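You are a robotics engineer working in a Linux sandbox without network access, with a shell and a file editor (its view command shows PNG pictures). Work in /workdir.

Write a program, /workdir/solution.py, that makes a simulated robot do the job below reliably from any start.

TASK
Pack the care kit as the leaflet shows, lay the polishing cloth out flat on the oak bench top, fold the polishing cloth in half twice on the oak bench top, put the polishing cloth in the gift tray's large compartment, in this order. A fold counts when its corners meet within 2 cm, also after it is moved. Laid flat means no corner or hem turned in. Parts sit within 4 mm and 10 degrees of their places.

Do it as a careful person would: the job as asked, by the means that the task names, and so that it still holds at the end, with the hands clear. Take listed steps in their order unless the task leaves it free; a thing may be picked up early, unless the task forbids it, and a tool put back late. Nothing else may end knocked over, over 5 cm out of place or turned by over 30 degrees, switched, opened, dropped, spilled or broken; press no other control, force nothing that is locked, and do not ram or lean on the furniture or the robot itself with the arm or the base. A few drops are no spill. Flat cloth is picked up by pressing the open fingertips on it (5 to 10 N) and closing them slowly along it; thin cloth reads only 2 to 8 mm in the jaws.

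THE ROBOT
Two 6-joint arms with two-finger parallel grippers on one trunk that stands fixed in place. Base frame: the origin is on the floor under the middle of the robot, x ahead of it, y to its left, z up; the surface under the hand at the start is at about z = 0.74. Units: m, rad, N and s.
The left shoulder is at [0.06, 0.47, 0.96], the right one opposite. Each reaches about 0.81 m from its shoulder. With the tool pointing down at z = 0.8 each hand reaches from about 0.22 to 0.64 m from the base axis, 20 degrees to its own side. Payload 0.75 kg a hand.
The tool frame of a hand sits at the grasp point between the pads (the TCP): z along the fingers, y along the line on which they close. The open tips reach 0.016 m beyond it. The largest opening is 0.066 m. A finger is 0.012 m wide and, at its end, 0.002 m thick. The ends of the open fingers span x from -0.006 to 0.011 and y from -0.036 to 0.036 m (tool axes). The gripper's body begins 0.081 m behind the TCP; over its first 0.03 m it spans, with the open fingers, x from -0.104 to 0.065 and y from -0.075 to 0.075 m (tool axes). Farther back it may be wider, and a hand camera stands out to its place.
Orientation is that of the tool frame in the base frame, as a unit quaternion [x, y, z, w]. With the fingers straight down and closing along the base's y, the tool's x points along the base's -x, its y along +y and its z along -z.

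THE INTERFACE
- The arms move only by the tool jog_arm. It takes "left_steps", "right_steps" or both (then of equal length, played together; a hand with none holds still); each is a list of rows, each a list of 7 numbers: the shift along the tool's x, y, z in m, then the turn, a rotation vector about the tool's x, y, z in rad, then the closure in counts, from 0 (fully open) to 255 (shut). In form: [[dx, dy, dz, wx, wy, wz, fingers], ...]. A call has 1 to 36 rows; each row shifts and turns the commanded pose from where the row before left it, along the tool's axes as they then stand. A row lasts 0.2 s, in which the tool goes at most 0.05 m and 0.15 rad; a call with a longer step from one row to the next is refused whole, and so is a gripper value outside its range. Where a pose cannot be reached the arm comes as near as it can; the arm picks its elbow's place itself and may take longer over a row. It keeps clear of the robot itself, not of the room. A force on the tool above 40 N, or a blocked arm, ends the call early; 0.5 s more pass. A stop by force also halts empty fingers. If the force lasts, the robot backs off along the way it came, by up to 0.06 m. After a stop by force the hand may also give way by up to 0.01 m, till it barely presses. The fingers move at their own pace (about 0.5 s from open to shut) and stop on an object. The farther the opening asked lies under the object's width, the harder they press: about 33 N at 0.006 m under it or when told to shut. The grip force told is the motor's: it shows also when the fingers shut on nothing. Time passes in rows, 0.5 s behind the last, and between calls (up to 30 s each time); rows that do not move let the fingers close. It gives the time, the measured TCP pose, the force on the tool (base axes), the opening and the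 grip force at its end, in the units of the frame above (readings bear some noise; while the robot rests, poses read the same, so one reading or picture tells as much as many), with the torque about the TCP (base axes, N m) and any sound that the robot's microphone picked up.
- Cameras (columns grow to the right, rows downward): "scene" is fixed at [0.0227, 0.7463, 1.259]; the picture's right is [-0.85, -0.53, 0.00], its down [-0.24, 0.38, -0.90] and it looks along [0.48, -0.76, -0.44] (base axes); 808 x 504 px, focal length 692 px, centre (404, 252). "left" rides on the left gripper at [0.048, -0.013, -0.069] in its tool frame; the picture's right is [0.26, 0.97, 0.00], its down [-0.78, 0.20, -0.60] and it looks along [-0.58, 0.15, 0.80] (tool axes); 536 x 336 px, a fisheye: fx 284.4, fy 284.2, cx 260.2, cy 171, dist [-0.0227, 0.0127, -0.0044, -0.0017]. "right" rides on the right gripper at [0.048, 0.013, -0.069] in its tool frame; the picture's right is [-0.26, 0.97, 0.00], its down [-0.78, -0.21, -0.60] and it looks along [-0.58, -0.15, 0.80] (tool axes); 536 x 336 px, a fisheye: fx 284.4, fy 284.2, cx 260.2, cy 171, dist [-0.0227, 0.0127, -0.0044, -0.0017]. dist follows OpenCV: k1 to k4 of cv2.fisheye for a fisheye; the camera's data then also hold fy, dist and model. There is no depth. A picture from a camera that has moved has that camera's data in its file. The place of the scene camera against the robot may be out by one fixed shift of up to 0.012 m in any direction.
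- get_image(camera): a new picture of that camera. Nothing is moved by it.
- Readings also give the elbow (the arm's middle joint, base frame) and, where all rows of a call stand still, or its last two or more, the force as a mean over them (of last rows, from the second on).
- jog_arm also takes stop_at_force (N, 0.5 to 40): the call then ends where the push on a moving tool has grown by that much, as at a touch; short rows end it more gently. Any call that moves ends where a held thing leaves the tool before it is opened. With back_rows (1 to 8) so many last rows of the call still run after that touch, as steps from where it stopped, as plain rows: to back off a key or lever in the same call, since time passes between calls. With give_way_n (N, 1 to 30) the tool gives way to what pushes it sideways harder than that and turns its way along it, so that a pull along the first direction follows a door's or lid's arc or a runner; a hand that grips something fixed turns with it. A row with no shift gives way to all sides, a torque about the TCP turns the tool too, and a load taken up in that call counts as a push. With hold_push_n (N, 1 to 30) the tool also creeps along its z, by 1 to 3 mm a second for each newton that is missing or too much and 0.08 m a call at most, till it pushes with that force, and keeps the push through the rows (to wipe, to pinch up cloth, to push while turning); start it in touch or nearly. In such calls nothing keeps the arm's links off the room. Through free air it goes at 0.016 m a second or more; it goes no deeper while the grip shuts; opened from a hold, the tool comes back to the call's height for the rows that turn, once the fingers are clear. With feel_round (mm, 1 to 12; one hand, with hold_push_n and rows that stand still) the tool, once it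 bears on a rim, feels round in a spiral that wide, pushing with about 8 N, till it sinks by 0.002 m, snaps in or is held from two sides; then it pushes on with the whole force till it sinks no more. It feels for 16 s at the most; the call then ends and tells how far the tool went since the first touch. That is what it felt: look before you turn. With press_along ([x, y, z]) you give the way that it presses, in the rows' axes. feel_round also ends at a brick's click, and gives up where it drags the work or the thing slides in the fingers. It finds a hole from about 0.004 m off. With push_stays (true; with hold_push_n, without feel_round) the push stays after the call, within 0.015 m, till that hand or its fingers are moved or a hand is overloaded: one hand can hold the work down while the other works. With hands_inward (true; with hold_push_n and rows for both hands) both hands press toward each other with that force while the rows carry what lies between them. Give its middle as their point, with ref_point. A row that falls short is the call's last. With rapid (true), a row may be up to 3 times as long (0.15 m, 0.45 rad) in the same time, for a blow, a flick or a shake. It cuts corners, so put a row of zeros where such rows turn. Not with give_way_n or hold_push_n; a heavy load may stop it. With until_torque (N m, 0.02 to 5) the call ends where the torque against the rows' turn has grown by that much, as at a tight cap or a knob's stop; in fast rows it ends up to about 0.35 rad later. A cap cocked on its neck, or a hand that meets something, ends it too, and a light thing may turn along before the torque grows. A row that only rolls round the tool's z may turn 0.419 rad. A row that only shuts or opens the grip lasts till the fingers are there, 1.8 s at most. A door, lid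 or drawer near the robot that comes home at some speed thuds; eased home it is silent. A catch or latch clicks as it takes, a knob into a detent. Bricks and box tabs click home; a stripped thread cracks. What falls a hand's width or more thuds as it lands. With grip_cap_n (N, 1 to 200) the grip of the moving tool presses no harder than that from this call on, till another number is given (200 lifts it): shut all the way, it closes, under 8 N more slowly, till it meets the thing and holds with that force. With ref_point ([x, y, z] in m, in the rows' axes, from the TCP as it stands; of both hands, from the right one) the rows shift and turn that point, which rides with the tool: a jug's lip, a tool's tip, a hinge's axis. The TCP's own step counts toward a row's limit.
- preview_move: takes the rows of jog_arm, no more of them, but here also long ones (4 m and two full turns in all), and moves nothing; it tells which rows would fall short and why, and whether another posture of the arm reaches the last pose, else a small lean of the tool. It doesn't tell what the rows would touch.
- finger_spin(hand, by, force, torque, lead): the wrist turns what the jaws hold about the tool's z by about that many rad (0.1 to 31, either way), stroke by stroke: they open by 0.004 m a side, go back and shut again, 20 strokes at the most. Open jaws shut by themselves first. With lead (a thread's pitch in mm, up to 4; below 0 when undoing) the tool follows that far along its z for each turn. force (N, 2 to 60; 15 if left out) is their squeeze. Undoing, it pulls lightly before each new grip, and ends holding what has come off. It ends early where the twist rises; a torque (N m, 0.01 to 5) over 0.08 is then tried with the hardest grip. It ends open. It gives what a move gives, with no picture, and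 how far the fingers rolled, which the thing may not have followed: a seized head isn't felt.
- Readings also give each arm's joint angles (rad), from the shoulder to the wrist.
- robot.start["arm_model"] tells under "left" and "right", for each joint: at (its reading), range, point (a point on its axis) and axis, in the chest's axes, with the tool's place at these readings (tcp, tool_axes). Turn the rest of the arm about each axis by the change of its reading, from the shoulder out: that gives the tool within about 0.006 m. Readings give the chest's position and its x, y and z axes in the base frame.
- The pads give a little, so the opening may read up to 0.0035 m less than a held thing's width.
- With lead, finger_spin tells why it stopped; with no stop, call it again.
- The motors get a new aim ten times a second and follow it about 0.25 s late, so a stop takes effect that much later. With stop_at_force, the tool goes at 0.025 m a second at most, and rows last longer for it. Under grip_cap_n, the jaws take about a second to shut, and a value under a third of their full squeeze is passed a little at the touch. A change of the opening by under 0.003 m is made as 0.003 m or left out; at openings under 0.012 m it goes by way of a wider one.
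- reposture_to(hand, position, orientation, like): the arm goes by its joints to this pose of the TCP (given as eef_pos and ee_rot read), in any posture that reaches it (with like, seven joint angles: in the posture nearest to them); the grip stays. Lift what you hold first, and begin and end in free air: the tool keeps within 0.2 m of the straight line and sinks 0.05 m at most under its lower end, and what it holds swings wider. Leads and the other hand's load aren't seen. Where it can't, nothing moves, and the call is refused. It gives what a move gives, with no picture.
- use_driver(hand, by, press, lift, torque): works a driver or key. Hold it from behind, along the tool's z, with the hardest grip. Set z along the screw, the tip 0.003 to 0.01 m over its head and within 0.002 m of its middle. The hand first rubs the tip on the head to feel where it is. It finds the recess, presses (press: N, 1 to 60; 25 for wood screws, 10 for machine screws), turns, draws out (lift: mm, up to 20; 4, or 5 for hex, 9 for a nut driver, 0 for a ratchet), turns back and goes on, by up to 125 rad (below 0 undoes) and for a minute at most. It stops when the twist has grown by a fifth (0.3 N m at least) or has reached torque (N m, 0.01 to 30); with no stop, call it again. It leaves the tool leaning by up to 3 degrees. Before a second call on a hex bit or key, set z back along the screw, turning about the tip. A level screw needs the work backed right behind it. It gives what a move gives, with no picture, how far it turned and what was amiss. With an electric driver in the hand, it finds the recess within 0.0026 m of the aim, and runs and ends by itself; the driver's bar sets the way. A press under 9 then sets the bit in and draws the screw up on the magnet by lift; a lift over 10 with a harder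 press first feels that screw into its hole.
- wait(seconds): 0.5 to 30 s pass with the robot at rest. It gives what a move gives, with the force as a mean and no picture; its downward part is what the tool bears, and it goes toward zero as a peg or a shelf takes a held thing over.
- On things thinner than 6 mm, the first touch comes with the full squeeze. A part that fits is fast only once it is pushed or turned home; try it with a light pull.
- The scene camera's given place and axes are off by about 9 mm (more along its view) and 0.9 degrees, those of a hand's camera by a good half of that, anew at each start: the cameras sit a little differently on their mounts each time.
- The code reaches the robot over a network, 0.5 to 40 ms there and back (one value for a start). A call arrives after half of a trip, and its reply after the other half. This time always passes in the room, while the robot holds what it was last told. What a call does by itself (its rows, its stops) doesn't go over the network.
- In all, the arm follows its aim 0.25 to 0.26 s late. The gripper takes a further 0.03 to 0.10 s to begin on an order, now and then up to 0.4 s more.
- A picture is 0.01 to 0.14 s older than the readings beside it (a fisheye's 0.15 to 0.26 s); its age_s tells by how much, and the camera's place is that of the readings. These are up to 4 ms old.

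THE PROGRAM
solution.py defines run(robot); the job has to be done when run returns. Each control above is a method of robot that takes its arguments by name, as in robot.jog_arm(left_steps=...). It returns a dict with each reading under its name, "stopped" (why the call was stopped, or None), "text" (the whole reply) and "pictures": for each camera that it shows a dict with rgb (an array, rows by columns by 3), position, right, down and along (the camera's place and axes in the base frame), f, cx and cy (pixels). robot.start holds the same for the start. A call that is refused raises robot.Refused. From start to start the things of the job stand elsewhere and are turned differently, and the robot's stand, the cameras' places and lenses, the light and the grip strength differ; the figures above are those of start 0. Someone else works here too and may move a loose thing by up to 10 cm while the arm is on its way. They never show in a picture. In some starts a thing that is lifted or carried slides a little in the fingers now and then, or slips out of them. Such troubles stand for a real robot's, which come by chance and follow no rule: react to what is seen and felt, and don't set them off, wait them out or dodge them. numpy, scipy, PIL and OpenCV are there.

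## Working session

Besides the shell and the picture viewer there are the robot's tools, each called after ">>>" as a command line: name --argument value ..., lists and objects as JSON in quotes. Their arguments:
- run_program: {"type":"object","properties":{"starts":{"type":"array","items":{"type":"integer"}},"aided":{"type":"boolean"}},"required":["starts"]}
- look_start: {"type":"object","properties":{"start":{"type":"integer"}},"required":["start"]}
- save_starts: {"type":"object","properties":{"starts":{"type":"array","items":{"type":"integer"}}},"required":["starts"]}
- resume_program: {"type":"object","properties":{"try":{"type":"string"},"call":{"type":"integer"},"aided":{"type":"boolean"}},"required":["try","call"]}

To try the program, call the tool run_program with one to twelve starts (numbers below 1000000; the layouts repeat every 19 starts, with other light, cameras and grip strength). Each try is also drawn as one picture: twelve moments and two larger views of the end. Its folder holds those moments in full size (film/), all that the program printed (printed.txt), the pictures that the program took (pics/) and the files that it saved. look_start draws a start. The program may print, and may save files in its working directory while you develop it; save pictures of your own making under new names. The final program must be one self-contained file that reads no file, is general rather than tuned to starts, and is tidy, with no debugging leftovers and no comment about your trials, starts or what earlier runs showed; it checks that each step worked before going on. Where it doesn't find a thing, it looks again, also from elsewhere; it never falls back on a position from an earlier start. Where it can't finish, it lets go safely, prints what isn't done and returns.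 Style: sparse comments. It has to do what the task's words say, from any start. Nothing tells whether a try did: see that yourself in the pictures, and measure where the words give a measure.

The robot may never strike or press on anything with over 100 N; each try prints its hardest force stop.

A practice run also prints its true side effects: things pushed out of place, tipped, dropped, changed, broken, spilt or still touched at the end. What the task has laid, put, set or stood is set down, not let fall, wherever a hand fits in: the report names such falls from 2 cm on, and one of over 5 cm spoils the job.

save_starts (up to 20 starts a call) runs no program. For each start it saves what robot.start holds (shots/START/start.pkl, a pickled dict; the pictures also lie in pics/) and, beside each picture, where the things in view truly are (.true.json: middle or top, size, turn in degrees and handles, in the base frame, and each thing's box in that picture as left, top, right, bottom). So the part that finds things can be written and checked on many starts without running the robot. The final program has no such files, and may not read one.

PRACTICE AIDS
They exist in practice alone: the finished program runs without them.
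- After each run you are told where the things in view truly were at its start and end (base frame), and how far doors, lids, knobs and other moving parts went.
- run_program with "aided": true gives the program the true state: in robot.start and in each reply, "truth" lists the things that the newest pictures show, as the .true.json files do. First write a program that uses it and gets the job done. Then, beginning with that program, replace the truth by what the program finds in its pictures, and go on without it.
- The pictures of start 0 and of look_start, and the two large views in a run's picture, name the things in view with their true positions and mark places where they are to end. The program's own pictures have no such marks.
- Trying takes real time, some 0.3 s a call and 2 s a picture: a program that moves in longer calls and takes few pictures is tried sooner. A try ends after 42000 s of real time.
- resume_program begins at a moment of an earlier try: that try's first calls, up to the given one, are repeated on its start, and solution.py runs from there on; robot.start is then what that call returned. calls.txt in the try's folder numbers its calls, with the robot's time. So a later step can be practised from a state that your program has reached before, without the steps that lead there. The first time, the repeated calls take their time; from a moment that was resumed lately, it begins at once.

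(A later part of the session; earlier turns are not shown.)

```bash
cd /workdir && cat src/d_rig.py src/e_tray.py src/f_survey.py src/g_bench.py
```

```text
class Stopped(Trouble):
    """The robot ended a move early."""


class Rig:
    """Both arms and the cameras."""

    def __init__(self, robot):
        self.robot = robot
        self.left, self.right = self.arms = Arm(robot.start, "left"), Arm(robot.start, "right")
        self.scene_lens = Lens(robot.start["pictures"]["scene"])
        self.room = {"bench": [Solid((0.7, 0, BENCH_Z - 0.1), np.eye(3), (0.6, 1.0, 0.1))],
                     "trunk": [Solid((0, 0, 0.7), np.eye(3), (0.17, 0.6, 0.135))]}

    def other(self, arm):
        return self.right if arm is self.left else self.left

    def look(self, arm=None):
        name = arm.side if arm else "scene"
        return View(self.robot.get_image(camera=name)["pictures"][name], arm.lens if arm else self.scene_lens, arm)

    def play(self, rows, trust=0.5, **options):
        """Runs jog rows; `trust` is how much of the miss at the end is put down to the commanded pose."""
        for i in range(0, len(next(iter(rows.values()))), 36):
            try:
                reply = self.robot.jog_arm(**{a.side + "_steps": r[i:i + 36] for a, r in rows.items()}, **options)
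            except self.robot.Refused as refusal:
                reply = dict(self.robot.wait(seconds=0.5), stopped=str(refusal))
            for arm in self.arms:
                arm.read(reply)
            if reply["stopped"]:
                for arm in rows:
                    arm.rest()
                raise Stopped(reply["stopped"])
        for arm in rows:
            arm.command = arm.chain.pose(arm.goal + arm.lead + trust * (arm.q - arm.goal))

    def follow(self, tracks, speed=0.2, opening=None, still=0, **options):
        """Moves along tracks of joint angles, of one length for both arms, at a limited pace."""
        tracks = {a: np.vstack([a.goal] + list(t)) for a, t in tracks.items()}
        cost = 1e-6
        for arm, track in tracks.items():
            poses = [arm.chain.pose(q) for q in track]
            cost = np.maximum(cost, [max(norm(b[0] - a[0]) / min(0.2 * speed, 0.042), norm(rotvec(a[1].T @ b[1])) / 0.12)
                                     for a, b in zip(poses, poses[1:])])
            cost = np.maximum(cost, np.abs(np.diff(track, axis=0)).max(1) / 0.14)
        clock = np.r_[0, np.cumsum(cost)]
        times = np.linspace(0, clock[-1], math.ceil(clock[-1]) + 1)[1:]
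        if clock[-1] > 2 and speed > 0.05:
            times = np.r_[0.3 * times[0], times[:-1], clock[-1] - 0.3 * times[0], clock[-1]]
        rows = {}
        for arm, track in tracks.items():
            steps = np.column_stack([np.interp(times, clock, column) for column in track.T])
            width = arm.opening if opening is None else opening
            rows[arm] = [arm.row(q, width) for q in list(steps) + [steps[-1]] * still]
        self.play(rows, **options)

    def move(self, paths, speed=0.2, **options):
        """Moves tools in straight lines through lists of poses."""
        tracks = {arm: arm.track(poses) for arm, poses in paths.items()}
        if any(track is None for track in tracks.values()):
            raise Trouble("a pose is out of reach")
        self.follow(tracks, speed, **options)

    def settle(self, *arms, within=0.001, tries=4):
        """Takes out what is left between the tools' aims and their readings."""
        for _ in range(tries):
            rows = {}
            for arm in arms:
                if norm(arm.pose()[0] - arm.aim()[0]) > within:
                    goal, arm.goal = arm.goal, arm.q.copy()
                    arm.command = arm.chain.pose(arm.q + arm.lead)
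                    rows[arm] = [arm.row(goal, arm.opening)]
            if not rows:
                return
            self.play(rows, trust=0.0)

    def grip(self, arms, opening, rows=1, **options):
        steps = {a: [a.row(a.goal, w) for w in np.linspace(a.opening, opening, rows + 1)[1:]] for a in arms}
        self.play(steps, trust=0.0, **options)

    def gap(self, points, ignore=()):
        """The least distance from points to the known things in the room."""
        return min(solid.gaps(points).min() for name, solids in self.room.items() if name not in ignore
                   for solid in solids)

    def hand_gap(self, pose, opening, ignore=(), touch=()):
        """The room round a hand at a pose; its fingers alone may touch the things named in `touch`."""
        p, R = pose
        return min(self.gap(p + finger_points(round(opening, 3)) @ R.T, (*ignore, *touch)),
                   self.gap(p + HAND_BODY @ R.T, ignore) - 0.003)

    def arm_gap(self, arm, q, opening=None):
        (p, R), opening = arm.pose(q), arm.opening if opening is None else opening
        points = np.vstack([finger_points(round(opening, 3)), HAND_BODY, arm.load])
        return min(self.gap(p + points @ R.T), self.gap(arm.balls(q)[3:12]) - 0.03)

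    def apart(self, arm, q, other_q=None):
        other = self.other(arm)
        offsets = arm.balls(q)[:, None] - other.balls(other.goal if other_q is None else other_q)
        return float(np.linalg.norm(offsets, axis=-1).min()) - 0.07

    def route(self, arm, q, opening):
        """Joint angles by which the arm gets to q clear of the room and the other arm, or None."""
        def raised(q, z, pull):
            p, R = arm.pose(q)
            p = at(p - pull * unit(at(p - arm.chain.shoulder, 0)), max(z, p[2]))
            lifted = arm.solve(p, arm.leaning(p, R), q)
            return q if lifted is None or np.abs(lifted - q).max() > 1.2 else lifted

        def clear(way):
            track = np.vstack([np.linspace(a, b, int(np.abs((b - a) * [1, 1, 1, 0.4, 0.4, 0.2]).max() / 0.04) + 2)[1:]
                               for a, b in zip(way, way[1:])])
            for k in track:
                p = arm.pose(k)[0]
                need = min([0.018] + [gap - 0.002 + 0.1 * norm(p - place) for place, gap in ends])
                if self.arm_gap(arm, k, opening) < need or self.apart(arm, k) < between:
                    return None
            return track
        ends = [(arm.pose(k)[0], self.arm_gap(arm, k, opening)) for k in (arm.goal, q)]
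        between = min(0.015, self.apart(arm, arm.goal) - 0.003)
        for z, pull in ((0, 0), (0.87, 0), (0.93, 0), (0.96, 0.06), (1.05, 0.04), (1.05, 0.15)):
            track = clear([arm.goal, raised(arm.goal, z, pull), raised(q, z, pull), q] if z else [arm.goal, q])
            if track is not None:
                return track
        return None

    def go(self, arm, q, opening=None, speed=0.2, alone=True, **options):
        """Takes an arm through free air to joint angles q; if it works alone, the other one makes way."""
        if q is None:
            raise Trouble("a pose is out of reach")
        widest = max(arm.opening, opening or 0.0, arm.width)
        track = self.route(arm, q, widest)
        if track is None and alone:
            self.park(self.other(arm))
            track = self.route(arm, q, widest)
        if track is None:
            raise Trouble(f"there is no free way for the {arm.side} arm")
        self.follow({arm: track}, speed, opening, **options)

    def park(self, arm):
        q = arm.solve(arm.chain.shoulder + [0.27, -0.05 * arm.outward, 0.07], downward(0))
        if np.abs(q - arm.goal).max() > 0.1:
            self.go(arm, q, alone=False)


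class Tray:
    """The gift tray; its x axis runs from the large compartment to the foam with the pockets."""
    HALF = np.array([0.127, 0.11])
    TOP, FLOOR = BENCH_Z + 0.026, BENCH_Z + 0.0055
    FOAM_X, POCKET_X, PLAY = 0.0543, 0.089, 0.0015
    POCKETS = {"rouge stick": (0.0905, 0.01), "silver dip jar": (0.0445, 0.022), "gem wash bottle": (-0.0065, 0.015),
               "buffing block": (-0.05, None), "polish stick": (-0.0895, 0.01)}

    def __init__(self, place):
        self.place = np.array(place, float)
        rims = [(np.array([self.FOAM_X, y, self.TOP]), heading(0)) for y in np.arange(-0.09, 0.091, 0.008)]
        for y, radius in self.POCKETS.values():
            middle = np.array([self.POCKET_X, y, self.TOP])
            if radius:
                rims += [(middle + heading(a) * (radius + self.PLAY), heading(a))
                         for a in np.arange(0, 2 * math.pi, 0.004 / radius)]
            else:
                rims += [(middle + p, n) for p, n in self.sides(np.array([0.025, 0.011]) + self.PLAY, 0.004)]
        self.rims = np.array(rims).transpose(1, 0, 2)
        self.outline = np.array(self.sides(self.HALF, 0.008)).transpose(1, 0, 2)

    @staticmethod
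    def sides(half, step):
        return [(heading(k * math.pi / 2) * half[k % 2] + heading((k + 1) * math.pi / 2) * s, heading(k * math.pi / 2))
                for k in range(4) for s in np.arange(step - half[1 - k % 2], half[1 - k % 2] - step / 2, step)]

    @property
    def yaw(self):
        return self.place[2]

    def world(self, points, place=None):
        place = self.place if place is None else place
        return np.asarray(points) @ rz(place[2]).T + at(place, 0)

    def local(self, points):
        return (np.asarray(points) - at(self.place, 0)) @ rz(self.yaw)

    def pocket(self, name):
        return self.world([self.POCKET_X, self.POCKETS[name][0], self.FLOOR])

    def footprint(self, margin=0.0):
        return rectangle(self.place, self.yaw, self.HALF + margin)

    def solids(self):
        foam = Solid(self.world([(self.FOAM_X + self.HALF[0]) / 2, 0, BENCH_Z]), rz(self.yaw),
                     ((self.HALF[0] - self.FOAM_X) / 2, self.HALF[1], self.TOP - BENCH_Z))
        floor = Solid(at(self.place, BENCH_Z), rz(self.yaw), (*self.HALF, 0.005))
        return [foam, floor] + walls(self.place, self.yaw, self.HALF, self.TOP - BENCH_Z, 0.005)

    @classmethod
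    def find(cls, views):
        """A rough place from the colours of the compartment, the foam and the bench round them."""
        plan = Plan((0.05, -0.65), (0.95, 0.8), 0.005)
        blue, other, wood, seen = (np.zeros(plan.shape, np.float32) for _ in range(4))
        for view in views:
            colours, free = plan.lay(view, cls.TOP - 0.005)
            blue += free & is_tray(colours)
            wood += free & is_wood(colours)
            other += free & ~is_tray(colours) & ~is_wood(colours) & (colours.max(-1) < 110)
            seen += free
        blue, other, wood = (m / np.maximum(seen, 1) for m in (blue, other, wood))
        patch, best = Plan((-0.2, -0.2), (0.201, 0.201), plan.cell), (0.0, None)
        for yaw in np.arange(-math.pi, math.pi, math.pi / 36):
            whole = patch.fill(rectangle((0, 0), yaw, cls.HALF))
            foam = whole & (patch.xy @ heading(yaw)[:2] > cls.FOAM_X)
            ring = patch.fill(rectangle((0, 0), yaw, cls.HALF + 0.02)) & ~whole
            score = sum(cv2.filter2D(image, -1, kernel.astype(np.float32), borderType=cv2.BORDER_CONSTANT)
                        for image, kernel in ((blue - wood, whole & ~foam), (other - wood, foam), (wood - blue, ring)))
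            k = np.unravel_index(np.argmax(score), score.shape)
            if score[k] / whole.sum() > best[0]:
                best = score[k] / whole.sum(), (*plan.xy[k], yaw)
        return cls(best[1]) if best[0] > 0.45 else None

    def match(self, view, reach):
        """Model points with the pixels and normals of the edges found for them."""
        turn = rz(self.yaw).T
        points, out = self.outline
        wall_seen = ((self.local(view.c) - points) * out).sum(1) > 0
        points = points + UP * np.where(wall_seen, BENCH_Z, self.TOP)[:, None]
        uv, n = view.normals(self.world(points), np.cross(UP, out) @ turn, out @ turn)
        good, uv = view.find_edges(uv, n, reach, lambda c: c[..., 0], lambda a, b, rise: (
            (rise > 18) & (a[..., 2] > 0.9 * a[..., 0]) & (a[..., 0] < 110) & is_wood(b)))
        found = [(points[good], (uv - 0.35 * n)[good], n[good])]
        if reach <= 8:
            points, out = self.rims
            uv, n = view.normals(self.world(points), np.cross(UP, out) @ turn, out @ turn)
            wall_seen = ((uv - view.pixels(self.world(points) - 0.02 * UP)) * n).sum(1) > 5
            good, uv = view.find_edges(uv, n, reach, lambda c: c.mean(-1), lambda a, b, rise: (
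                (rise > 8) & (a.max(-1) < 60) & (b.max(-1) < 125) & (np.ptp(b, axis=-1) < 22)))
            good &= wall_seen
            found.append((points[good], (uv + 0.2 * n)[good], n[good]))
        return tuple(np.concatenate(column) for column in zip(*found))

    def misses(self, view, match, place=None, pose=None):
        points, uv, n = match
        return ((view.pixels(self.world(points, place), pose) - uv) * n).sum(1)


def robust_fit(residuals, count, scale=0.6, rounds=30):
    """Least squares over parameters that are each expected within about one of zero."""
    def weighted(x):
        r = residuals(x) / scale
        return np.concatenate([np.sign(r) * np.sqrt(np.log1p(r * r)), x])
    return least_squares(weighted, np.zeros(count), method="lm", diff_step=1e-4, max_nfev=rounds * count).x


def match_fingers(arm, views):
    """Finds the open fingers in the hand's pictures and sets the camera's mount by them."""
    view = copy.copy(views[0])
    view.rgb = np.median([v.rgb for v in views], 0) if len(views) > 2 else np.max([v.rgb for v in views], 0)
    points, along, out = finger_edges(view.width)
    m, M = arm.nominal_mount
    shifts = np.array(list(itertools.product(np.arange(-0.014, 0.0141, 0.002), repeat=3)))
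    uv, n = view.normals(points - shifts[:, None], along, out, (m, M))
    grey = view.rgb.mean(-1).clip(35, 75)
    arm.errors[9:12] = shifts[np.argmax((sample(grey, uv + 4 * n) - sample(grey, uv - 4 * n)).sum(1))]
    arm.errors[12:] = 0
    for reach in (7, 3):
        uv, n = view.normals(points, along, out, arm.mount())
        good, uv = view.find_edges(uv, n, reach, lambda c: c.mean(-1),
                                   lambda a, b, rise: (rise > 14) & (a.mean(-1) < 60), np.ones_like(view.clear))

        def misses(errors, match=(points[good], uv[good], n[good])):
            return ((view.pixels(match[0], arm.mount(errors)) - match[1]) * match[2]).sum(1)
        start = arm.errors.copy()
        arm.errors[9:12] += 0.003 * robust_fit(lambda x: misses(start + np.r_[[0] * 9, 0.003 * x, 0, 0, 0]), 3)
    return misses


def calibrate(tray, views, fingers, reaches):
    """Fits the arms' errors and the tray's place to the tray's edges in all the views."""
    arms, size = list(fingers), len(Arm.SPREAD)
    for reach in reaches:
        matches = [tray.match(view, reach) for view in views]

        def unpack(x):
            errors = {arm: x[3 + i * size:3 + (i + 1) * size] * Arm.SPREAD for i, arm in enumerate(arms)}
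            return tray.place + x[:3] * [0.03, 0.03, 0.1], errors

        def residuals(x):
            place, errors = unpack(x)
            r = [tray.misses(v, m, place, v.arm.camera(v.q, errors[v.arm])) for v, m in zip(views, matches)]
            r = np.concatenate(r) / max(0.6, reach / 8)
            f = np.concatenate([fingers[arm](errors[arm]) for arm in arms]) / 0.4
            return np.concatenate([0.5 * np.sign(r) * np.sqrt(np.log1p(r * r)), np.arctan(f), x])
        start = np.concatenate([np.zeros(3)] + [arm.errors / Arm.SPREAD for arm in arms])
        tray.place, errors = unpack(least_squares(residuals, start, max_nfev=12).x)
        for arm in arms:
            arm.errors = errors[arm]
        for view in views:
            view.update()
    return [float(np.mean(np.abs(tray.misses(v, m)) < 1.5)) * min(1.0, len(m[0]) / 60) if len(m[0]) else 0.0
            for v, m in zip(views, matches)]


def is_cloth(c):
    r, g, b = c[..., 0], c[..., 1], c[..., 2]
    return (b > 1.16 * g + 2) & (r > 1.08 * g) & (b > 0.97 * r) & (b < 1.7 * r)


def is_pale(c):
    return (c.min(-1) > 70) & (c.min(-1) > 0.68 * c.max(-1)) & (c[..., 0] > 0.97 * c[..., 2])


def viewpoint(rig, arm, target, distance, toward, slant, yaw=None, ray=(-0.35, 0.0, 0.94)):
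    """Joint angles from which the hand's camera looks at a target, slanted toward a bearing, or nearly so."""
    options = []
    for relax in (0, 0.15, 0.3, 0.45, 0.6, 0.9):
        sight = heading(toward) * math.sin(slant) - UP * math.cos(slant)
        sight = sight + relax * unit(at(target - arm.chain.shoulder, 0))
        for turn in np.arange(-3, 3.1, 0.25):
            R = swing(downward(turn) @ ray, sight) @ downward(turn)
            q = arm.solve(arm.facing(target, distance, R, ray), R, None, 0.005)
            if q is not None and abs(q[3]) < 1.4:
                options.append((8 * relax + (np.abs(q - arm.goal).max() if yaw is None else 2 * abs(wrap(turn - yaw))), q))
    return next((q for _, q in sorted(options, key=lambda o: o[0]) if rig.arm_gap(arm, q, OPEN) > 0.025), None)


def sweep(rig, ahead):
    """Pictures of the whole bench from high up."""
    views = []
    for aside, leans in ((0.2, (-0.12, 0.25, 0.6)), (0.46, (0.6, 0.25, -0.12))):
        for lean in leans:
            tracks = {}
            for arm in rig.arms:
                R = downward(0, lean)
                tracks[arm] = [arm.solve(np.array([ahead, aside * arm.outward, 1.27]) + arm.chain.hand * R[:, 2], R)]
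            rig.follow(tracks, opening=OPEN, still=1)
            views += [rig.look(arm) for arm in rig.arms]
    return views


def survey(rig):
    """Finds the tray and calibrates the arms on it; gives the tray and all the pictures taken."""
    views, tray = [], None
    for ahead in (0.32, 0.38):
        views += sweep(rig, ahead)
        fingers = {arm: match_fingers(arm, [v for v in views if v.arm is arm]) for arm in rig.arms}
        for view in views:
            view.update()
        tray = Tray.find(views)
        if tray:
            break
    else:
        raise Trouble("the gift tray was not found")
    rig.room["unseen"] = [Solid(at(tray.place, BENCH_Z), np.eye(3), (1, 1, 0.09))]
    close = []
    for arm in rig.arms:
        s = arm.outward
        for distance, toward, slant, yaw in ((0.36, 0, 0.35, 0), (0.25, 0, 0.5, -0.3), (0.26, -1.2, 0.6, -1.2),
                                             (0.33, -1.2, 0.2, -1.7), (0.26, 0.5, 0.45, 0.6)):
            rig.go(arm, viewpoint(rig, arm, at(tray.place, Tray.TOP), distance, toward * s, slant, yaw * s), still=1)
            close.append(rig.look(arm))
        rig.park(arm)
    calibrate(tray, close, fingers, (25, 12))
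    fits = calibrate(tray, close + views, fingers, (6, 3))
    if np.median(fits[:len(close)]) < 0.6:
        raise Trouble("the gift tray's edges were not found")
    del rig.room["unseen"]
    rig.room["tray"] = tray.solids()
    return tray, close + views


def mosaic(plan, views, z, measure):
    """The mean of a measure of colour over all views of the plane at height z."""
    total, count = np.zeros((2, *plan.shape), np.float32)
    for view in views:
        colours, seen = plan.lay(view, z)
        total += seen * measure(colours)
        count += seen
    return total / np.maximum(count, 1)


def fit_box(plan, image, half, filled=True):
    """The place and yaw at which a rectangle, or its rim alone, best matches an image, and how well."""
    size = math.ceil((norm(half) + 0.02) / plan.cell)
    grid = plan.cell * np.dstack(np.meshgrid(*[np.arange(-size, size + 1)] * 2))

    def fit(yaw):
        gap = (np.abs(grid @ rz(yaw)[:2, :2]) - half).max(-1) / plan.cell
        body, rim = np.clip(0.5 - gap, 0, 1), np.clip(1 - np.abs(gap) / (3 if filled else 1.5), 0, 1)
        kernel = (body / body.sum() / 2 + rim * (2 * body - 1) / rim.sum()) if filled else rim / rim.sum()
        score = cv2.filter2D(image.astype(np.float32), -1, kernel.astype(np.float32), borderType=cv2.BORDER_CONSTANT)
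        k = np.unravel_index(np.argmax(score), score.shape)
        return float(score[k]), yaw, tuple(plan.xy[k])
    rough = max(fit(yaw) for yaw in np.arange(-math.pi / 2, math.pi / 2, 0.06))[1]
    score, yaw, place = max(fit(rough + turn) for turn in np.arange(-0.05, 0.051, 0.01))
    return at(place, 0), yaw, score


class Bench:
    """The bench's edges and what stands on it besides the kit."""
    PLAN = Plan((0.1, -0.95), (1.15, 0.95), 0.004)
    LEAFLET, BOARD = np.array([0.0965, 0.21, 0.1325]), np.array([0.15, 0.0375, 0.004])

    def __init__(self, views, tray):
        plan = self.PLAN
        wood = mosaic(plan, views, BENCH_Z, is_wood)
        lit = mosaic(plan, views, BENCH_Z, lambda c: is_wood(c) & (c[..., 0] > 125))
        x, y = plan.xy[0, :, 0], plan.xy[:, 0, 1]
        self.front = self.ends(x, lit.mean(0), tray.footprint(0.015)[:, 0])[0]
        self.back = self.ends(x, np.percentile(wood, 85, axis=0), tray.footprint()[:, 0])[1]
        right, left = self.ends(y, wood[:, x > self.front].mean(1), tray.footprint(0.2)[:, 1])
        self.sides = {-1: right, 1: left}
        self.solids = {"walls": [Solid((0.7, y + side * 0.1, 1), np.eye(3), (1, 0.1, 1)) for side, y in self.sides.items()]}
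        covered = (wood < 0.2) & plan.fill([(self.front, right), (self.back, right), (self.back, left), (self.front, left)])
        covered &= ~plan.fill(tray.footprint(0.004))
        place, yaw, score = fit_box(plan, covered * (1 - 0.3 * x), self.LEAFLET[:2] - (0.02, 0))
        if score > 0.4:
            place += 0.02 * heading(yaw)
            lean = math.atan2(self.LEAFLET[0], self.LEAFLET[2])
            self.solids["leaflet"] = [
                Solid(at(place, BENCH_Z + self.LEAFLET[2]), rz(yaw) @ ry(lean), (0.003, 0.213, norm(self.LEAFLET[::2]))),
                Solid(at(place + 0.06 * heading(yaw), BENCH_Z), rz(yaw), (0.05, 0.213, self.LEAFLET[2]))]
            covered &= ~plan.fill(rectangle(place + 0.2 * heading(yaw), yaw, self.LEAFLET[:2] + (0.205, 0.06)))
        bulky = morph(morph(covered, cv2.MORPH_CLOSE, 2), cv2.MORPH_OPEN, 16)
        raised = mosaic(plan, views, BENCH_Z + 2 * self.BOARD[2], is_wood) < 0.3
        place, yaw, score = fit_box(plan, raised & morph(covered & ~bulky, cv2.MORPH_DILATE, 3), self.BOARD[:2] - 0.004)
        if score > 0.5:
            self.solids["board"] = [Solid(at(place, BENCH_Z + self.BOARD[2]), rz(yaw), self.BOARD)]
        count, labels = cv2.connectedComponents(bulky.astype(np.uint8))
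        cloth, self.solids["clutter"] = mosaic(plan, views, BENCH_Z, is_cloth), []
        for k in range(1, count):
            if cloth[labels == k].mean() < 0.1:
                middle, size, degrees = cv2.minAreaRect((plan.xy[labels == k] * 1000).astype(np.float32))
                self.solids["clutter"].append(Solid(at(np.array(middle) / 1000, BENCH_Z), rz(math.radians(degrees)),
                                                    (size[0] / 2000 + 0.03, size[1] / 2000 + 0.03, 0.08)))

    @staticmethod
    def ends(places, wood, within):
        """Where the wood begins and ends on either side of a stretch."""
        rise = ndimage.gaussian_filter1d(wood, 1, order=1)
        return places[np.argmax(rise * (places < within.min()))], places[np.argmin(rise * (places > within.max()))]


class Basket:
    """The basket that holds the cloth at first."""
    RIM, HEIGHT = np.array([0.093, 0.098]), 0.06

    def __init__(self, place, yaw):
        self.place, self.yaw = place, yaw

    @classmethod
    def find(cls, views, near, facing=0.0):
        plan = Plan(near[:2] - 0.25, near[:2] + 0.25, 0.002)
        light = mosaic(plan, views, BENCH_Z + cls.HEIGHT - 0.001, lambda c: c[..., 2])
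        ridge = light - cv2.morphologyEx(light, cv2.MORPH_OPEN, disc(3))
        place, yaw, score = fit_box(plan, np.minimum(ridge / 15, 1), cls.RIM, filled=False)
        return cls(place, facing + wrap(4 * (yaw - facing)) / 4) if score > 0.45 else None

    def footprint(self, margin=0.0):
        return rectangle(self.place, self.yaw, self.RIM + margin)

    def solids(self):
        return walls(self.place, self.yaw, self.RIM + 0.003, self.HEIGHT, 0.007)
```

```bash
cd /workdir && cat src/k_outline.py src/l_folder.py
```

```text
class Corner:
    """A point of the cloth's outline that may be one of its own corners."""

    def __init__(self, outline, index):
        def along(a, b):
            return outline.points[(index + np.arange(a, b, np.sign(b))) % len(outline.points)]
        self.index, self.place = index, outline.points[index]
        legs = [unit(along(12 * s, 22 * s).mean(0) - along(2 * s, 9 * s).mean(0)) for s in (1, -1)]
        self.inward, self.angle = unit(along(8, 18).mean(0) + along(-8, -18).mean(0) - 2 * self.place), angle(*legs)
        self.blur = max(sample(outline.blur, outline.PLAN.cells(along(3 * s, 25 * s))).mean() for s in (1, -1))
        self.score = math.exp(-(max(0.0, abs(self.angle - 1.2) - 0.45) / 0.3) ** 2 - (max(0.0, self.blur - 0.004) / 0.008) ** 2)


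class Outline:
    """The cloth as seen from above. Where the views disagree on its edge (`blur`), it is off the bench."""
    SIDE = 0.28
    PLAN = Plan((0.1, -0.8), (1.0, 0.8), 0.002)

    def __init__(self, views, z=BENCH_Z + 0.002):
        self.z = z
        cloth, ground, seen = np.any([self.classify(view) for view in views], 0)
        self.blur = cv2.distanceTransform(morph(cloth, cv2.MORPH_CLOSE, 2).astype(np.uint8), cv2.DIST_L2, 3) * self.PLAN.cell
        self.trace(cloth & ~ground)
        self.hidden = self.PLAN.xy[morph(self.mask, cv2.MORPH_DILATE, 2) & ~seen]

    def classify(self, view):
        colours, seen = self.PLAN.lay(view, self.z)
        seen &= np.linalg.norm(self.PLAN.xy - view.c[:2], axis=-1) < 1.6 * (view.c[2] - self.z)
        return seen & is_cloth(colours), seen & (is_wood(colours) | is_tray(colours)), seen

    def trace(self, mask):
        mask = largest(morph(morph(mask, cv2.MORPH_CLOSE, 2), cv2.MORPH_OPEN, 1))
        self.mask = ndimage.binary_fill_holes(mask)
        self.share, self.corners = self.mask.sum() * (self.PLAN.cell / self.SIDE) ** 2, []
        if self.share < 0.04:
            return
        self.centre = at(self.PLAN.xy[self.mask].mean(0), 0)
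        ring = cv2.findContours(self.mask.astype(np.uint8), cv2.RETR_EXTERNAL, cv2.CHAIN_APPROX_NONE)[0][0][:, 0]
        ring = ndimage.gaussian_filter1d(self.PLAN.places(ring), 0.8, axis=0, mode="wrap")
        run = np.r_[0, np.cumsum(np.linalg.norm(np.diff(ring, axis=0), axis=1))]
        marks = np.arange(0, run[-1], self.PLAN.cell)
        self.points = np.column_stack([np.interp(marks, run, ring[:, 0]), np.interp(marks, run, ring[:, 1]), 0 * marks])
        before, after = unit(self.points - np.roll(self.points, 12, 0)), unit(np.roll(self.points, -12, 0) - self.points)
        bend = np.arctan2(np.cross(before, after)[:, 2], (before * after).sum(1))
        bend *= np.sign(bend.sum())
        peaks = (bend > 0.65) & (bend == ndimage.maximum_filter1d(bend, 25, mode="wrap"))
        self.corners = [Corner(self, i) for i in np.flatnonzero(peaks)]

    def refresh(self, view):
        """Takes a close picture's word for what it shows; tells whether the cloth is still where it was."""
        cloth, ground, _ = self.classify(view)
        changed = (cloth & ~self.mask) | (ground & self.mask)
        self.trace(cloth | (self.mask & ~ground))
        return self.share >= 0.04 and not morph(changed, cv2.MORPH_OPEN, 9).any()

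    def corner_near(self, place, within=0.03):
        return min((c for c in self.corners if norm(c.place - at(place, 0)) < within),
                   key=lambda c: norm(c.place - at(place, 0)), default=None)

    def extreme(self, direction):
        return self.points[np.argmax(self.points @ direction)]

    def hem(self, place, outward):
        """Where the cloth ends on the line through a place."""
        line = at(place, 0) + np.arange(-0.08, 0.08, 0.001)[:, None] * outward
        inside = sample(self.mask.astype(np.float32), self.PLAN.cells(line)) > 0.5
        if not inside.any():
            raise Trouble("the cloth's hem is not where it was")
        return line[inside][-1]

    def is_hem(self, a, b):
        """Whether one whole hem runs straight between two corners."""
        across, (i, j) = np.cross(UP, unit(b.place - a.place)), sorted((a.index, b.index))
        off = np.abs((self.points - a.place) @ across)
        bulge = min(off[i:j].max(), np.r_[off[j:], off[:i]].max())
        return bulge < 0.025 and 0.24 < norm(b.place - a.place) < 0.295 and min(a.angle, b.angle) > 0.95 and a.score * b.score > 0.2

    def straight_edge(self, corners):
        """A place well along the longest straight edge that leaves one of the corners, and the way inward there."""
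        def run(index, sense):
            line = self.points[(index + sense * np.arange(3, 76)) % len(self.points)]
            count = max(n for n in range(1, len(line)) if np.abs(np.cross(line[:n] - line[0], unit(line[n] - line[0]))).max() < 0.004)
            return line[:count + 1]
        line = max((run(k, sense) for k in [c.index for c in corners] or [0] for sense in (1, -1)), key=len)
        inward = np.cross(UP, unit(line[-1] - line[0]))
        return line[-len(line) // 8], inward * np.sign(inward @ (self.centre - line[-1]))

    def shortfall(self):
        """How far the cloth falls short of a full square at worst, and toward which side."""
        middle, _, degrees = cv2.minAreaRect((self.points[:, :2] * 1000).astype(np.float32))
        corners = rectangle(np.array(middle) / 1000, math.radians(degrees), self.SIDE / 2)
        rim = np.linspace(corners, np.roll(corners, 1, 0), 12, endpoint=False).reshape(-1, 2)
        outside = cv2.distanceTransform((~self.mask).astype(np.uint8), cv2.DIST_L2, 5) * self.PLAN.cell
        misses = sample(outside, self.PLAN.cells(rim))
        return misses.max(), unit(at(rim[np.argmax(misses)], 0) - self.centre)

    def flat(self):
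        square = sum(c.angle < 1.95 for c in self.corners) == len(self.corners) == 4
        return square and self.share > 0.93 and self.shortfall()[0] < 0.02

    def slide(self, views, outward, depth, farthest):
        """Finds how the cloth's end toward `outward` has slid inward; gives the map from old places to new."""
        end = self.points @ outward > self.extreme(outward) @ outward - depth
        normal = np.cross(UP, unit(np.roll(self.points, -3, 0) - np.roll(self.points, 3, 0)))[end][::2]
        points = self.points[end][::2]
        normal *= np.sign(((points - self.centre) * normal).sum())
        cloth, ground, _ = np.any([self.classify(view) for view in views], 0)
        field = cv2.GaussianBlur(np.where(ground, -1, cloth).astype(np.float32), (0, 0), 2)
        middle, across = points.mean(0), np.cross(UP, outward)
        shifts = np.array([b * across - a * outward for a in np.arange(-0.01, farthest, 0.002)
                           for b in np.arange(-0.024, 0.025, 0.002)])
        best = (-np.inf,)
        for turn in np.arange(-0.16, 0.161, 0.01):
            inner, outer = (sample(field, self.PLAN.cells((points + s * normal - middle) @ rz(turn).T + middle + shifts[:, None]))
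                            for s in (-0.003, 0.005))
            score = (np.minimum(inner, -outer).clip(0) + inner.clip(None, 0)).sum(1)
            best = max(best, (score.max(), turn, np.argmax(score)))
        if best[0] < 6:
            raise Trouble("the cloth's far hem is out of sight")
        return lambda p: rz(best[1]) @ (p - middle) + middle + shifts[best[2]]


class Hands:
    """The ways in which the hands take hold of cloth."""

    def __init__(self, rig):
        self.rig = rig

    def stances(self, arm, places, yaws, opening, give=0.0, floor=0.0):
        """Orientations, the best first, with which both fingertips can stand on the bench at the places."""
        options = [(0.5 * k + 1.5 * abs(turn) + abs(lean), yaw + turn, lean) for k, yaw in enumerate(yaws)
                   for turn in np.arange(-give, give + 0.01, 0.2) for lean in np.arange(-0.6, 0.71, 0.1)]
        for _, yaw, lean in sorted(options):
            R = downward(yaw, lean)
            poses = [tip_pose(place, floor + height, R) for place in places for height in (0.0, 0.03, 0.065)]
            joints = [arm.solve(*pose, None, 0.008) for pose in poses]
            if all(q is not None and q[4] > 0.12 for q in joints) and all(
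                    self.rig.hand_gap(pose, opening, touch=("bench",)) > 0.007 for pose in poses):
                yield yaw, R

    def stance(self, *args, **options):
        for found in self.stances(*args, **options):
            return found
        raise Trouble("the hand has no room at the cloth")

    def hover(self, arm, place, R, opening=OPEN, floor=0.0, alone=True):
        self.rig.go(arm, arm.solve(*tip_pose(place, floor + 0.065, R)), opening, alone=alone, still=1)

    def touch(self, arm, place, R, opening, floor=0.0):
        self.rig.move({arm: [tip_pose(place, floor + h, R) for h in (0.05, 0.016)]}, 0.08, opening=opening, trust=1)
        self.rig.move({arm: [tip_pose(place, floor + 0.003, R)]}, 0.04, trust=0)

    def press(self, arm, steps, force):
        """Runs steps of pose and opening while the fingertips bear on the bench."""
        rows = [arm.row(q, opening) for pose, opening in steps for q in [arm.solve(*pose, arm.goal)] if q is not None]
        try:
            self.rig.play({arm: rows}, trust=0, hold_push_n=force, press_along=(-arm.aim()[1][2]).tolist())
        except Stopped:
            return
        arm.goal = arm.q.copy()
        p, R = arm.chain.pose(arm.q + arm.lead)
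        arm.command = p - 0.003 * UP, R

    def pinch(self, arm):
        widths = [arm.opening] * 2 + list(np.linspace(arm.opening, 0, 8)) + [0, 0]
        self.press(arm, [(arm.aim(), width) for width in widths], 5)
        return self.holds(arm)

    @staticmethod
    def holds(arm):
        return 0.0009 < arm.width < 0.025

    def let_go(self, *arms, opening=0.04, rise=0.07):
        self.rig.grip(arms, opening, 3)
        self.lift(*arms, rise=rise)

    def lift(self, *arms, rise=0.07):
        poses = {arm: (arm.aim()[0] + rise * UP, arm.aim()[1]) for arm in arms}
        self.rig.move({arm: [(p, arm.leaning(p, R, 0.004))] for arm, (p, R) in poses.items()}, 0.12)

    @staticmethod
    def over(arm, place, height, R):
        return tip_pose(place, height, arm.leaning(at(place, BENCH_Z + TIP + height), R))

    def drag(self, arm, start, end):
        """Slides the cloth with the fingertips pressed on it."""
        yaw = bearing(start - arm.chain.shoulder)
        _, R = self.stance(arm, [start, end], [yaw, yaw + math.pi / 2, yaw - math.pi / 2], 0.012, 0.4)
        self.hover(arm, start, R, 0.012)
        self.touch(arm, start, R, 0.012)
        places = [start] + list(np.linspace(start, end, int(norm(end - start) / 0.012) + 3)) + [end]
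        self.press(arm, [(tip_pose(place, 0.003, R), 0.012) for place in places], 2)
        self.lift(arm)


class Folder(Hands):
    """Spreads and folds the cloth between the tray and the basket, and lays it in the tray."""
    AHEAD = heading(0)

    def __init__(self, rig, tray, bench, side):
        super().__init__(rig)
        self.tray, self.side, self.out = tray, side, heading(side * math.pi / 2)
        self.main = rig.left if side > 0 else rig.right
        self.helper = rig.other(self.main)
        self.origin = (bench.front + 0.008) * self.AHEAD + (tray.footprint() @ self.out[:2]).max() * self.out
        self.last_seen = self.hung_from = self.spot(0.17, 0.2)

    def spot(self, ahead, aside):
        """A place, measured from where the tray's side meets the bench's front edge."""
        return self.origin + ahead * self.AHEAD + aside * self.out

    def view(self, place, distance, toward=0.0, slant=0.1):
        arm, ray = self.main, unit([-0.42, 0.05 * self.side, 0.9])
        yaw = -0.4 * self.side + 0.4 * toward
        self.rig.go(arm, viewpoint(self.rig, arm, at(place, BENCH_Z), distance, toward, slant, yaw, ray), OPEN, still=1)
        return self.rig.look(arm)

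    def see(self, distance=0.4, z=BENCH_Z + 0.002):
        self.rig.park(self.helper)
        views = [self.view(self.last_seen, distance, *way) for way in ((1.3, 0.45), (0, -0.1), (-1.3, 0.45))]
        outline = Outline(views, z)
        if outline.share < 0.04:
            outline = Outline(sweep(self.rig, 0.32), z)
            if outline.share < 0.04:
                raise Trouble("the cloth is nowhere to be seen")
            views = [self.view(outline.centre, distance)]
            outline = Outline(views, z)
        for _ in range(3):
            if len(outline.hidden) > 10:
                views.append(self.view(outline.hidden[len(outline.hidden) // 2], distance))
                outline = Outline(views, z)
        self.last_seen = outline.centre
        return outline

    def see_basket(self, near, facing):
        views = [self.view(near, 0.4, *way) for way in ((1.0, 0.45), (-0.5, 0.2))]
        basket = Basket.find(views, near, facing) or Basket.find(sweep(self.rig, 0.38), near, facing)
        if basket is None:
            raise Trouble("the basket is nowhere to be seen")
        self.rig.room["basket"] = basket.solids()
        return basket

    def move_basket(self, basket, goal):
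        """Slides the basket by its near wall."""
        arm = self.main
        for _ in range(4):
            basket = self.see_basket(basket.place, basket.yaw)
            if norm(basket.place - goal.place) < 0.015 and abs(basket.yaw - goal.yaw) < 0.12:
                return basket
            start, end = (b.place - b.RIM.mean() * heading(b.yaw) for b in (basket, goal))
            first, last = (self.over(arm, place, 0.035, downward(b.yaw - self.side * math.pi / 2))
                           for place, b in ((start, basket), (end, goal)))
            self.rig.go(arm, arm.solve(first[0] - 0.06 * first[1][:, 2], first[1]), 0.03)
            self.rig.move({arm: [first]}, 0.08)
            self.rig.grip([arm], 0.0, 4)
            if self.holds(arm):
                with contextlib.suppress(Stopped):
                    self.rig.move({arm: [last]}, 0.08)
                basket = goal
            self.rig.grip([arm], 0.024, 3)
            self.lift(arm, rise=0.06)
        raise Trouble("the basket cannot be moved")

    def take_from_basket(self, basket, attempt):
        arm, toward = self.main, basket.yaw + math.pi + attempt * math.pi / 2
        place = basket.place + 0.05 * heading(toward)
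        _, R = self.stance(arm, [place], [toward + math.pi / 2, toward - math.pi / 2], 0.04, 0.8, 0.005)
        self.hover(arm, place, R, 0.04, 0.03)
        self.touch(arm, place, R, 0.04, 0.007)
        if not self.pinch(arm):
            raise Trouble("the cloth cannot be taken from the basket")

    def take_corner(self, arm, outline, corner, alone=True):
        """Pinches a corner from its two sides."""
        for depth in (0.023, 0.028, 0.034):
            yaws = sorted([bearing(corner.inward), bearing(-corner.inward)], key=abs)
            _, R = self.stance(arm, [corner.place + depth * corner.inward], yaws, 0.056, 0.8)
            self.hover(arm, corner.place + depth * corner.inward, R, 0.056, alone=alone)
            if not outline.refresh(self.rig.look(arm)) and alone:
                raise Trouble("the cloth has moved")
            corner = outline.corner_near(corner.place, 0.04) or corner
            self.touch(arm, corner.place + depth * corner.inward, R, 0.056)
            if self.pinch(arm):
                return
            self.let_go(arm, opening=0.02)
        raise Trouble("the cloth's corner cannot be pinched")

    def trail(self):
        """Lets the cloth hang from one hand and draws it out along the bench, away from the robot."""
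        arm, start, end = self.main, self.spot(0.04, 0.12), self.spot(0.34, 0.22)
        here, R = arm.tips(), downward(bearing(end - start) - self.side * math.pi / 2)
        self.rig.move({arm: [self.over(arm, here, 0.2, arm.aim()[1]), self.over(arm, here, 0.42, arm.upright())]}, 0.18)
        self.rig.follow({arm: [arm.solve(*self.over(arm, start, 0.4, R))]}, 0.15, still=3)
        self.rig.move({arm: [self.over(arm, start + (end - start) * share, height, R)
                             for share, height in ((0, 0.28), (0.75, 0.06), (1, 0.035), (1, 0.012))]}, 0.15)
        self.let_go(arm)
        self.last_seen, self.hung_from = end + 0.14 * unit(start - end), end

    def lay(self, width):
        """Lets the cloth hang between both hands and draws it onto the bench toward the robot."""
        a, b = (at(arm.tips(), 0) for arm in (self.helper, self.main))
        turn, up, down = wrap(bearing(self.out) - bearing(b - a)), {}, {}
        for arm, sign in ((self.helper, -1), (self.main, 1)):
            def pose(place, height, share, lean=0.0):
                spin = np.clip(turn, arm.goal[5] - 2.6, arm.goal[5] + 2.6)
                R = rot(np.cross(UP, sign * unit(b - a)) * 0.2) @ arm.upright()
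                return self.over(arm, place, height, ry(lean) @ rz(share * spin) @ R)
            up[arm] = [self.over(arm, arm.tips(), 0.1, arm.aim()[1])]
            for t in np.linspace(0, 1, 6):
                half = sign * (norm(b - a) + t * (width - norm(b - a))) / 2 * heading(bearing(b - a) + t * turn)
                up[arm].append(pose((1 - t) * (a + b) / 2 + t * self.spot(0.2, 0.185) + half, 0.26 + 0.07 * t, t))
            up[arm].append(pose(self.spot(0.33, 0.185) + half, 0.31, 1))
            down[arm] = [pose(self.spot(ahead, 0.185) + half, height, 1, lean) for ahead, height, lean in
                         ((0.315, 0.225, 0), (0.2, 0.135, 0), (0.08, 0.05, 0.25), (0.03, 0.03, 0.35), (0.03, 0.008, 0.35))]
        self.rig.move(up, 0.15, still=3)
        self.rig.move(down, 0.15)
        self.let_go(*down)
        self.last_seen, self.hung_from = self.spot(0.14, 0.185), self.spot(0.03, 0.185)

    def shift(self, outline, by):
        """Slides the whole cloth, pulling on the line through its middle."""
        start = outline.centre + unit(by) * 0.09
        self.drag(self.main, start, start + by)
        self.last_seen = outline.centre + by

    def fetch(self, corner):
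        """Draws a corner to where the helping hand can take it."""
        by = self.spot(0.07, 0.065) - corner.place
        self.drag(self.main, corner.place + 0.035 * corner.inward, corner.place + 0.035 * corner.inward + by)
        self.last_seen, self.hung_from = self.last_seen + 0.7 * by, self.hung_from + 0.7 * by

    def open_out(self, outline):
        """Hangs the cloth from the best hold that its outline offers, and lays it down again."""
        def ordered(pair):
            return sorted(pair, key=lambda c: norm(c.place - self.spot(0.0, -0.1)))
        hems = [pair for pair in itertools.combinations(outline.corners, 2) if outline.is_hem(*pair)]
        tips = sorted((c for c in outline.corners if c.score > 0.3 and norm(c.place - self.hung_from) > 0.05),
                      key=lambda c: -norm(c.place - self.hung_from) - 0.1 * c.score)
        pair = max(hems, key=lambda p: sum(norm(c.place - self.hung_from) + 0.1 * c.score for c in p), default=tips[:2])
        if len(pair) < 2 or norm(pair[0].place - pair[1].place) > 0.3:
            place, inward = outline.straight_edge(tips or outline.corners)
            self.take_hem(self.main, outline, place, inward, wrap(2 * bearing(inward) + math.pi) / 2)
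            return self.trail()
        first, second = ordered(pair)
        ahead, aside = (first.place - self.origin) @ np.column_stack([self.AHEAD, self.out])
        if not (0.01 < ahead < 0.14 and 0.035 < aside < 0.095):
            return self.fetch(first)
        along = unit(second.place - first.place)
        if hems:
            inward = np.cross(UP, along) * np.sign(np.cross(along, outline.centre - first.place)[2])
            self.take_hem(self.helper, outline, first.place + 0.028 * along, inward, bearing(along))
            self.take_hem(self.main, outline, second.place - 0.028 * along, inward, bearing(along), alone=False)
            return self.lay(min(0.22, norm(self.main.tips() - self.helper.tips()) + 0.002))
        self.take_corner(self.helper, outline, first)
        if norm(second.place - first.place) < 0.17:
            self.rig.move({self.helper: [self.over(self.helper, self.helper.tips(), 0.05, self.helper.aim()[1]),
                                         self.over(self.helper, second.place - 0.17 * self.out, 0.08, self.helper.aim()[1])]}, 0.1)
        self.take_corner(self.main, outline, second, alone=False)
        return self.lay(0.195)

    def spread(self, basket):
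        """Works the cloth until it lies flat, squarely in front of both hands."""
        smoothed = 0
        for attempt in range(30):
            outline = self.see()
            home = self.spot(0.17, 0.19) - outline.centre
            try:
                if norm(outline.centre - basket.place) < 0.08:
                    self.take_from_basket(basket, attempt // 2)
                    self.trail()
                elif outline.share > 0.8 and norm(home) > 0.02 and smoothed < 3:
                    smoothed += 1
                    self.shift(outline, home)
                elif outline.flat() and abs(unit(np.subtract(*self.corners(outline)[:2])) @ self.AHEAD) < 0.25:
                    return outline
                elif outline.share > 0.85 and smoothed < 2:
                    smoothed = 2
                    away = -outline.shortfall()[1]
                    self.shift(outline, away * 0.08 - min(0.0, 0.08 * away @ self.out + 0.04) * self.out)
                else:
                    smoothed = 3
                    self.open_out(outline)
                    smoothed *= norm(self.hung_from - self.spot(0.03, 0.185)) > 1e-6
            except Trouble:
                self.recover()
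        raise Trouble("the cloth does not lie flat")

    def recover(self):
        """Sets down whatever of the cloth the hands hold and raises them."""
        holding = [arm for arm in self.rig.arms if arm.opening == 0 and self.holds(arm)]
        if holding:
            self.rig.move({arm: [self.over(arm, arm.tips() * (1 - t) + t * self.spot(0.07, 0.1 + 0.2 * (arm is self.main)),
                                           (arm.tips()[2] - BENCH_Z) * (1 - t) + 0.015, arm.upright(t))
                                 for t in (0.3, 0.7, 1.0)] for arm in holding}, 0.12)
        low = [arm for arm in self.rig.arms if arm.tips()[2] < BENCH_Z + 0.06]
        if low:
            self.let_go(*low, opening=0.03)

    def corners(self, outline):
        """The outline's corners: near and far ones, each on the tray's side first."""
        return [outline.extreme(a * self.AHEAD + b * self.out) for a in (-1, 1) for b in (-1, 1)]

    def take_hem(self, arm, outline, place, inward, yaw, alone=True):
        """Pinches a hem with one finger on the cloth and one beside it."""
        for bite in (0.032, 0.037, 0.042):
            opening = bite + 0.012
            _, R = self.stance(arm, [outline.hem(place, -inward) + (bite - opening / 2) * inward], [yaw], opening, 0.2)
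            self.hover(arm, outline.hem(place, -inward) + 0.01 * inward, R, 0.055, alone=alone)
            if not outline.refresh(self.rig.look(arm)):
                raise Trouble("the cloth has moved")
            self.touch(arm, outline.hem(place, -inward) + (bite - opening / 2) * inward, R, opening)
            if self.pinch(arm):
                return
            self.let_go(arm, opening=0.02)
        raise Trouble("the cloth's hem cannot be pinched")

    def first_fold(self, outline):
        """Carries the near corners to the far ones, a hand each."""
        before, (n0, n1, f0, f1) = copy.copy(outline), self.corners(outline)
        ahead = unit(f0 + f1 - n0 - n1)
        aside = np.cross(UP, ahead) * self.side
        sides = {self.helper: (n0, f0, aside), self.main: (n1, f1, -aside)}
        for arm, (near, _, inward) in sides.items():
            edge = outline.hem(near + 0.02 * ahead, -inward)
            self.take_hem(arm, outline, edge + 0.026 * inward, ahead, bearing(inward), alone=arm is self.helper)
        level = {arm: downward(bearing(inward)) for arm, (_, _, inward) in sides.items()}
        self.rig.move({arm: [self.over(arm, arm.tips() + 0.005 * ahead, 0.15, downward(bearing(inward), -0.25))]
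                       for arm, (_, _, inward) in sides.items()}, 0.12, still=2)
        moved = before.slide([self.rig.look(arm) for arm in sides], ahead, 0.07, 0.13)
        paths = {}
        for arm, (_, far, inward) in sides.items():
            tips, far = arm.tips(), moved(far)
            held = np.clip(0.338 - (tips[2] - BENCH_Z) - (far - tips) @ ahead, 0.012, 0.04)
            start, end = at(tips, 0), far - held * ahead + 0.026 * inward
            paths[arm] = [self.over(arm, start + (end - start) * share, height, level[arm])
                          for share, height in ((0.4, 0.11), (0.75, 0.06), (1, 0.018))]
        self.rig.move(paths, 0.1, trust=1)
        self.let_go(*sides)
        self.last_seen = moved((f0 + f1) / 2) - 0.07 * ahead

    def second_fold(self, outline):
        """Carries the strip's end at the tray over to its other end."""
        arm, before, (n0, n1, f0, f1) = self.main, copy.copy(outline), self.corners(outline)
        along = unit(n1 + f1 - n0 - f0)
        ahead = np.cross(along, UP) * self.side
        self.take_hem(arm, outline, f0 - 0.06 * ahead, along, bearing(ahead))
        start, end = at(arm.tips(), 0), before.hem(f1 - 0.06 * ahead, along)

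        def path(target, marks):
            return {arm: [self.over(arm, start + (target - start) * share, height,
                                    downward(bearing(ahead), 0.5 * share, bearing(-along))) for share, height in marks]}
        self.rig.move(path(end - 0.04 * along, ((0.08, 0.04), (0.3, 0.095))), 0.1, still=2)
        moved = before.slide([self.rig.look(arm)], along, 0.07, 0.06)
        self.rig.move(path(moved(end) - 0.03 * along, ((0.5, 0.105), (0.7, 0.09), (0.9, 0.05), (1, 0.022))), 0.1, trust=1)
        self.let_go(arm)
        self.last_seen = moved(end) - 0.07 * along

    def take_spine(self, outline):
        """Slips one finger under the packet's folded side; gives where the packet's middle lies from the hand."""
        arm, (n0, n1, f0, f1) = self.main, self.corners(outline)
        along = unit(n1 + f1 - n0 - f0 + self.side * np.cross(UP, f0 + f1 - n0 - n1))
        ahead = np.cross(along, UP) * self.side
        R = downward(bearing(ahead), 0.6, bearing(along))
        for bite in (0.008, 0.013, 0.018):
            self.hover(arm, outline.hem((n0 + f0) / 2, -along), R, 0.04)
            if not outline.refresh(self.rig.look(arm)):
                raise Trouble("the cloth has moved")
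            spine = outline.hem((n0 + f0) / 2, -along)

            def pose(depth, opening, height=0.001):
                return tip_pose(spine + depth * along, height, R)[0] + R[:, 1] * self.side * opening / 2, R
            self.rig.move({arm: [pose(-0.014, 0.04, h) for h in (0.04, 0.014)]}, 0.08, trust=1)
            self.rig.move({arm: [pose(-0.014, 0.04)]}, 0.04, trust=0)
            steps = [(-0.014, 0.04), *np.linspace((-0.014, 0.04), (bite, 0.04), 5),
                     *np.linspace((bite, 0.04), (bite + 0.004, 0), 8)] + [(bite + 0.004, 0)] * 2
            self.press(arm, [(pose(*step), step[1]) for step in steps], 3)
            if self.holds(arm):
                return ahead
            self.let_go(arm, opening=0.02)
        raise Trouble("the folded cloth cannot be taken")

    def stow(self, outline):
        """Draws the packet over the tray's wall into the large compartment."""
        arm, ahead = self.main, self.take_spine(outline)
        middle = at(self.tray.world([-0.034, 0, 0]), 0)
        inward = max((heading(self.tray.yaw + k * math.pi / 2) for k in range(4)), key=lambda d: -d @ self.out)
        start, first, last = at(arm.tips(), 0), arm.aim()[1], downward(bearing(np.cross(UP, inward) * self.side))
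        middle = middle + ((start - outline.centre) @ ahead) * np.cross(UP, inward) * self.side
        marks = ((start + 0.02 * inward, 0.04, 0.2), (middle - 0.14 * inward, 0.065, 0.6), (middle - 0.06 * inward, 0.065, 1),
                 (middle + 0.02 * inward, 0.05, 1), (middle + 0.05 * inward, 0.016, 1))
        self.rig.move({arm: [self.over(arm, place, height, blend(first, last, t)) for place, height, t in marks]}, 0.1, trust=1)
        self.let_go(arm, opening=0.03, rise=0.09)
        self.last_seen = middle
```

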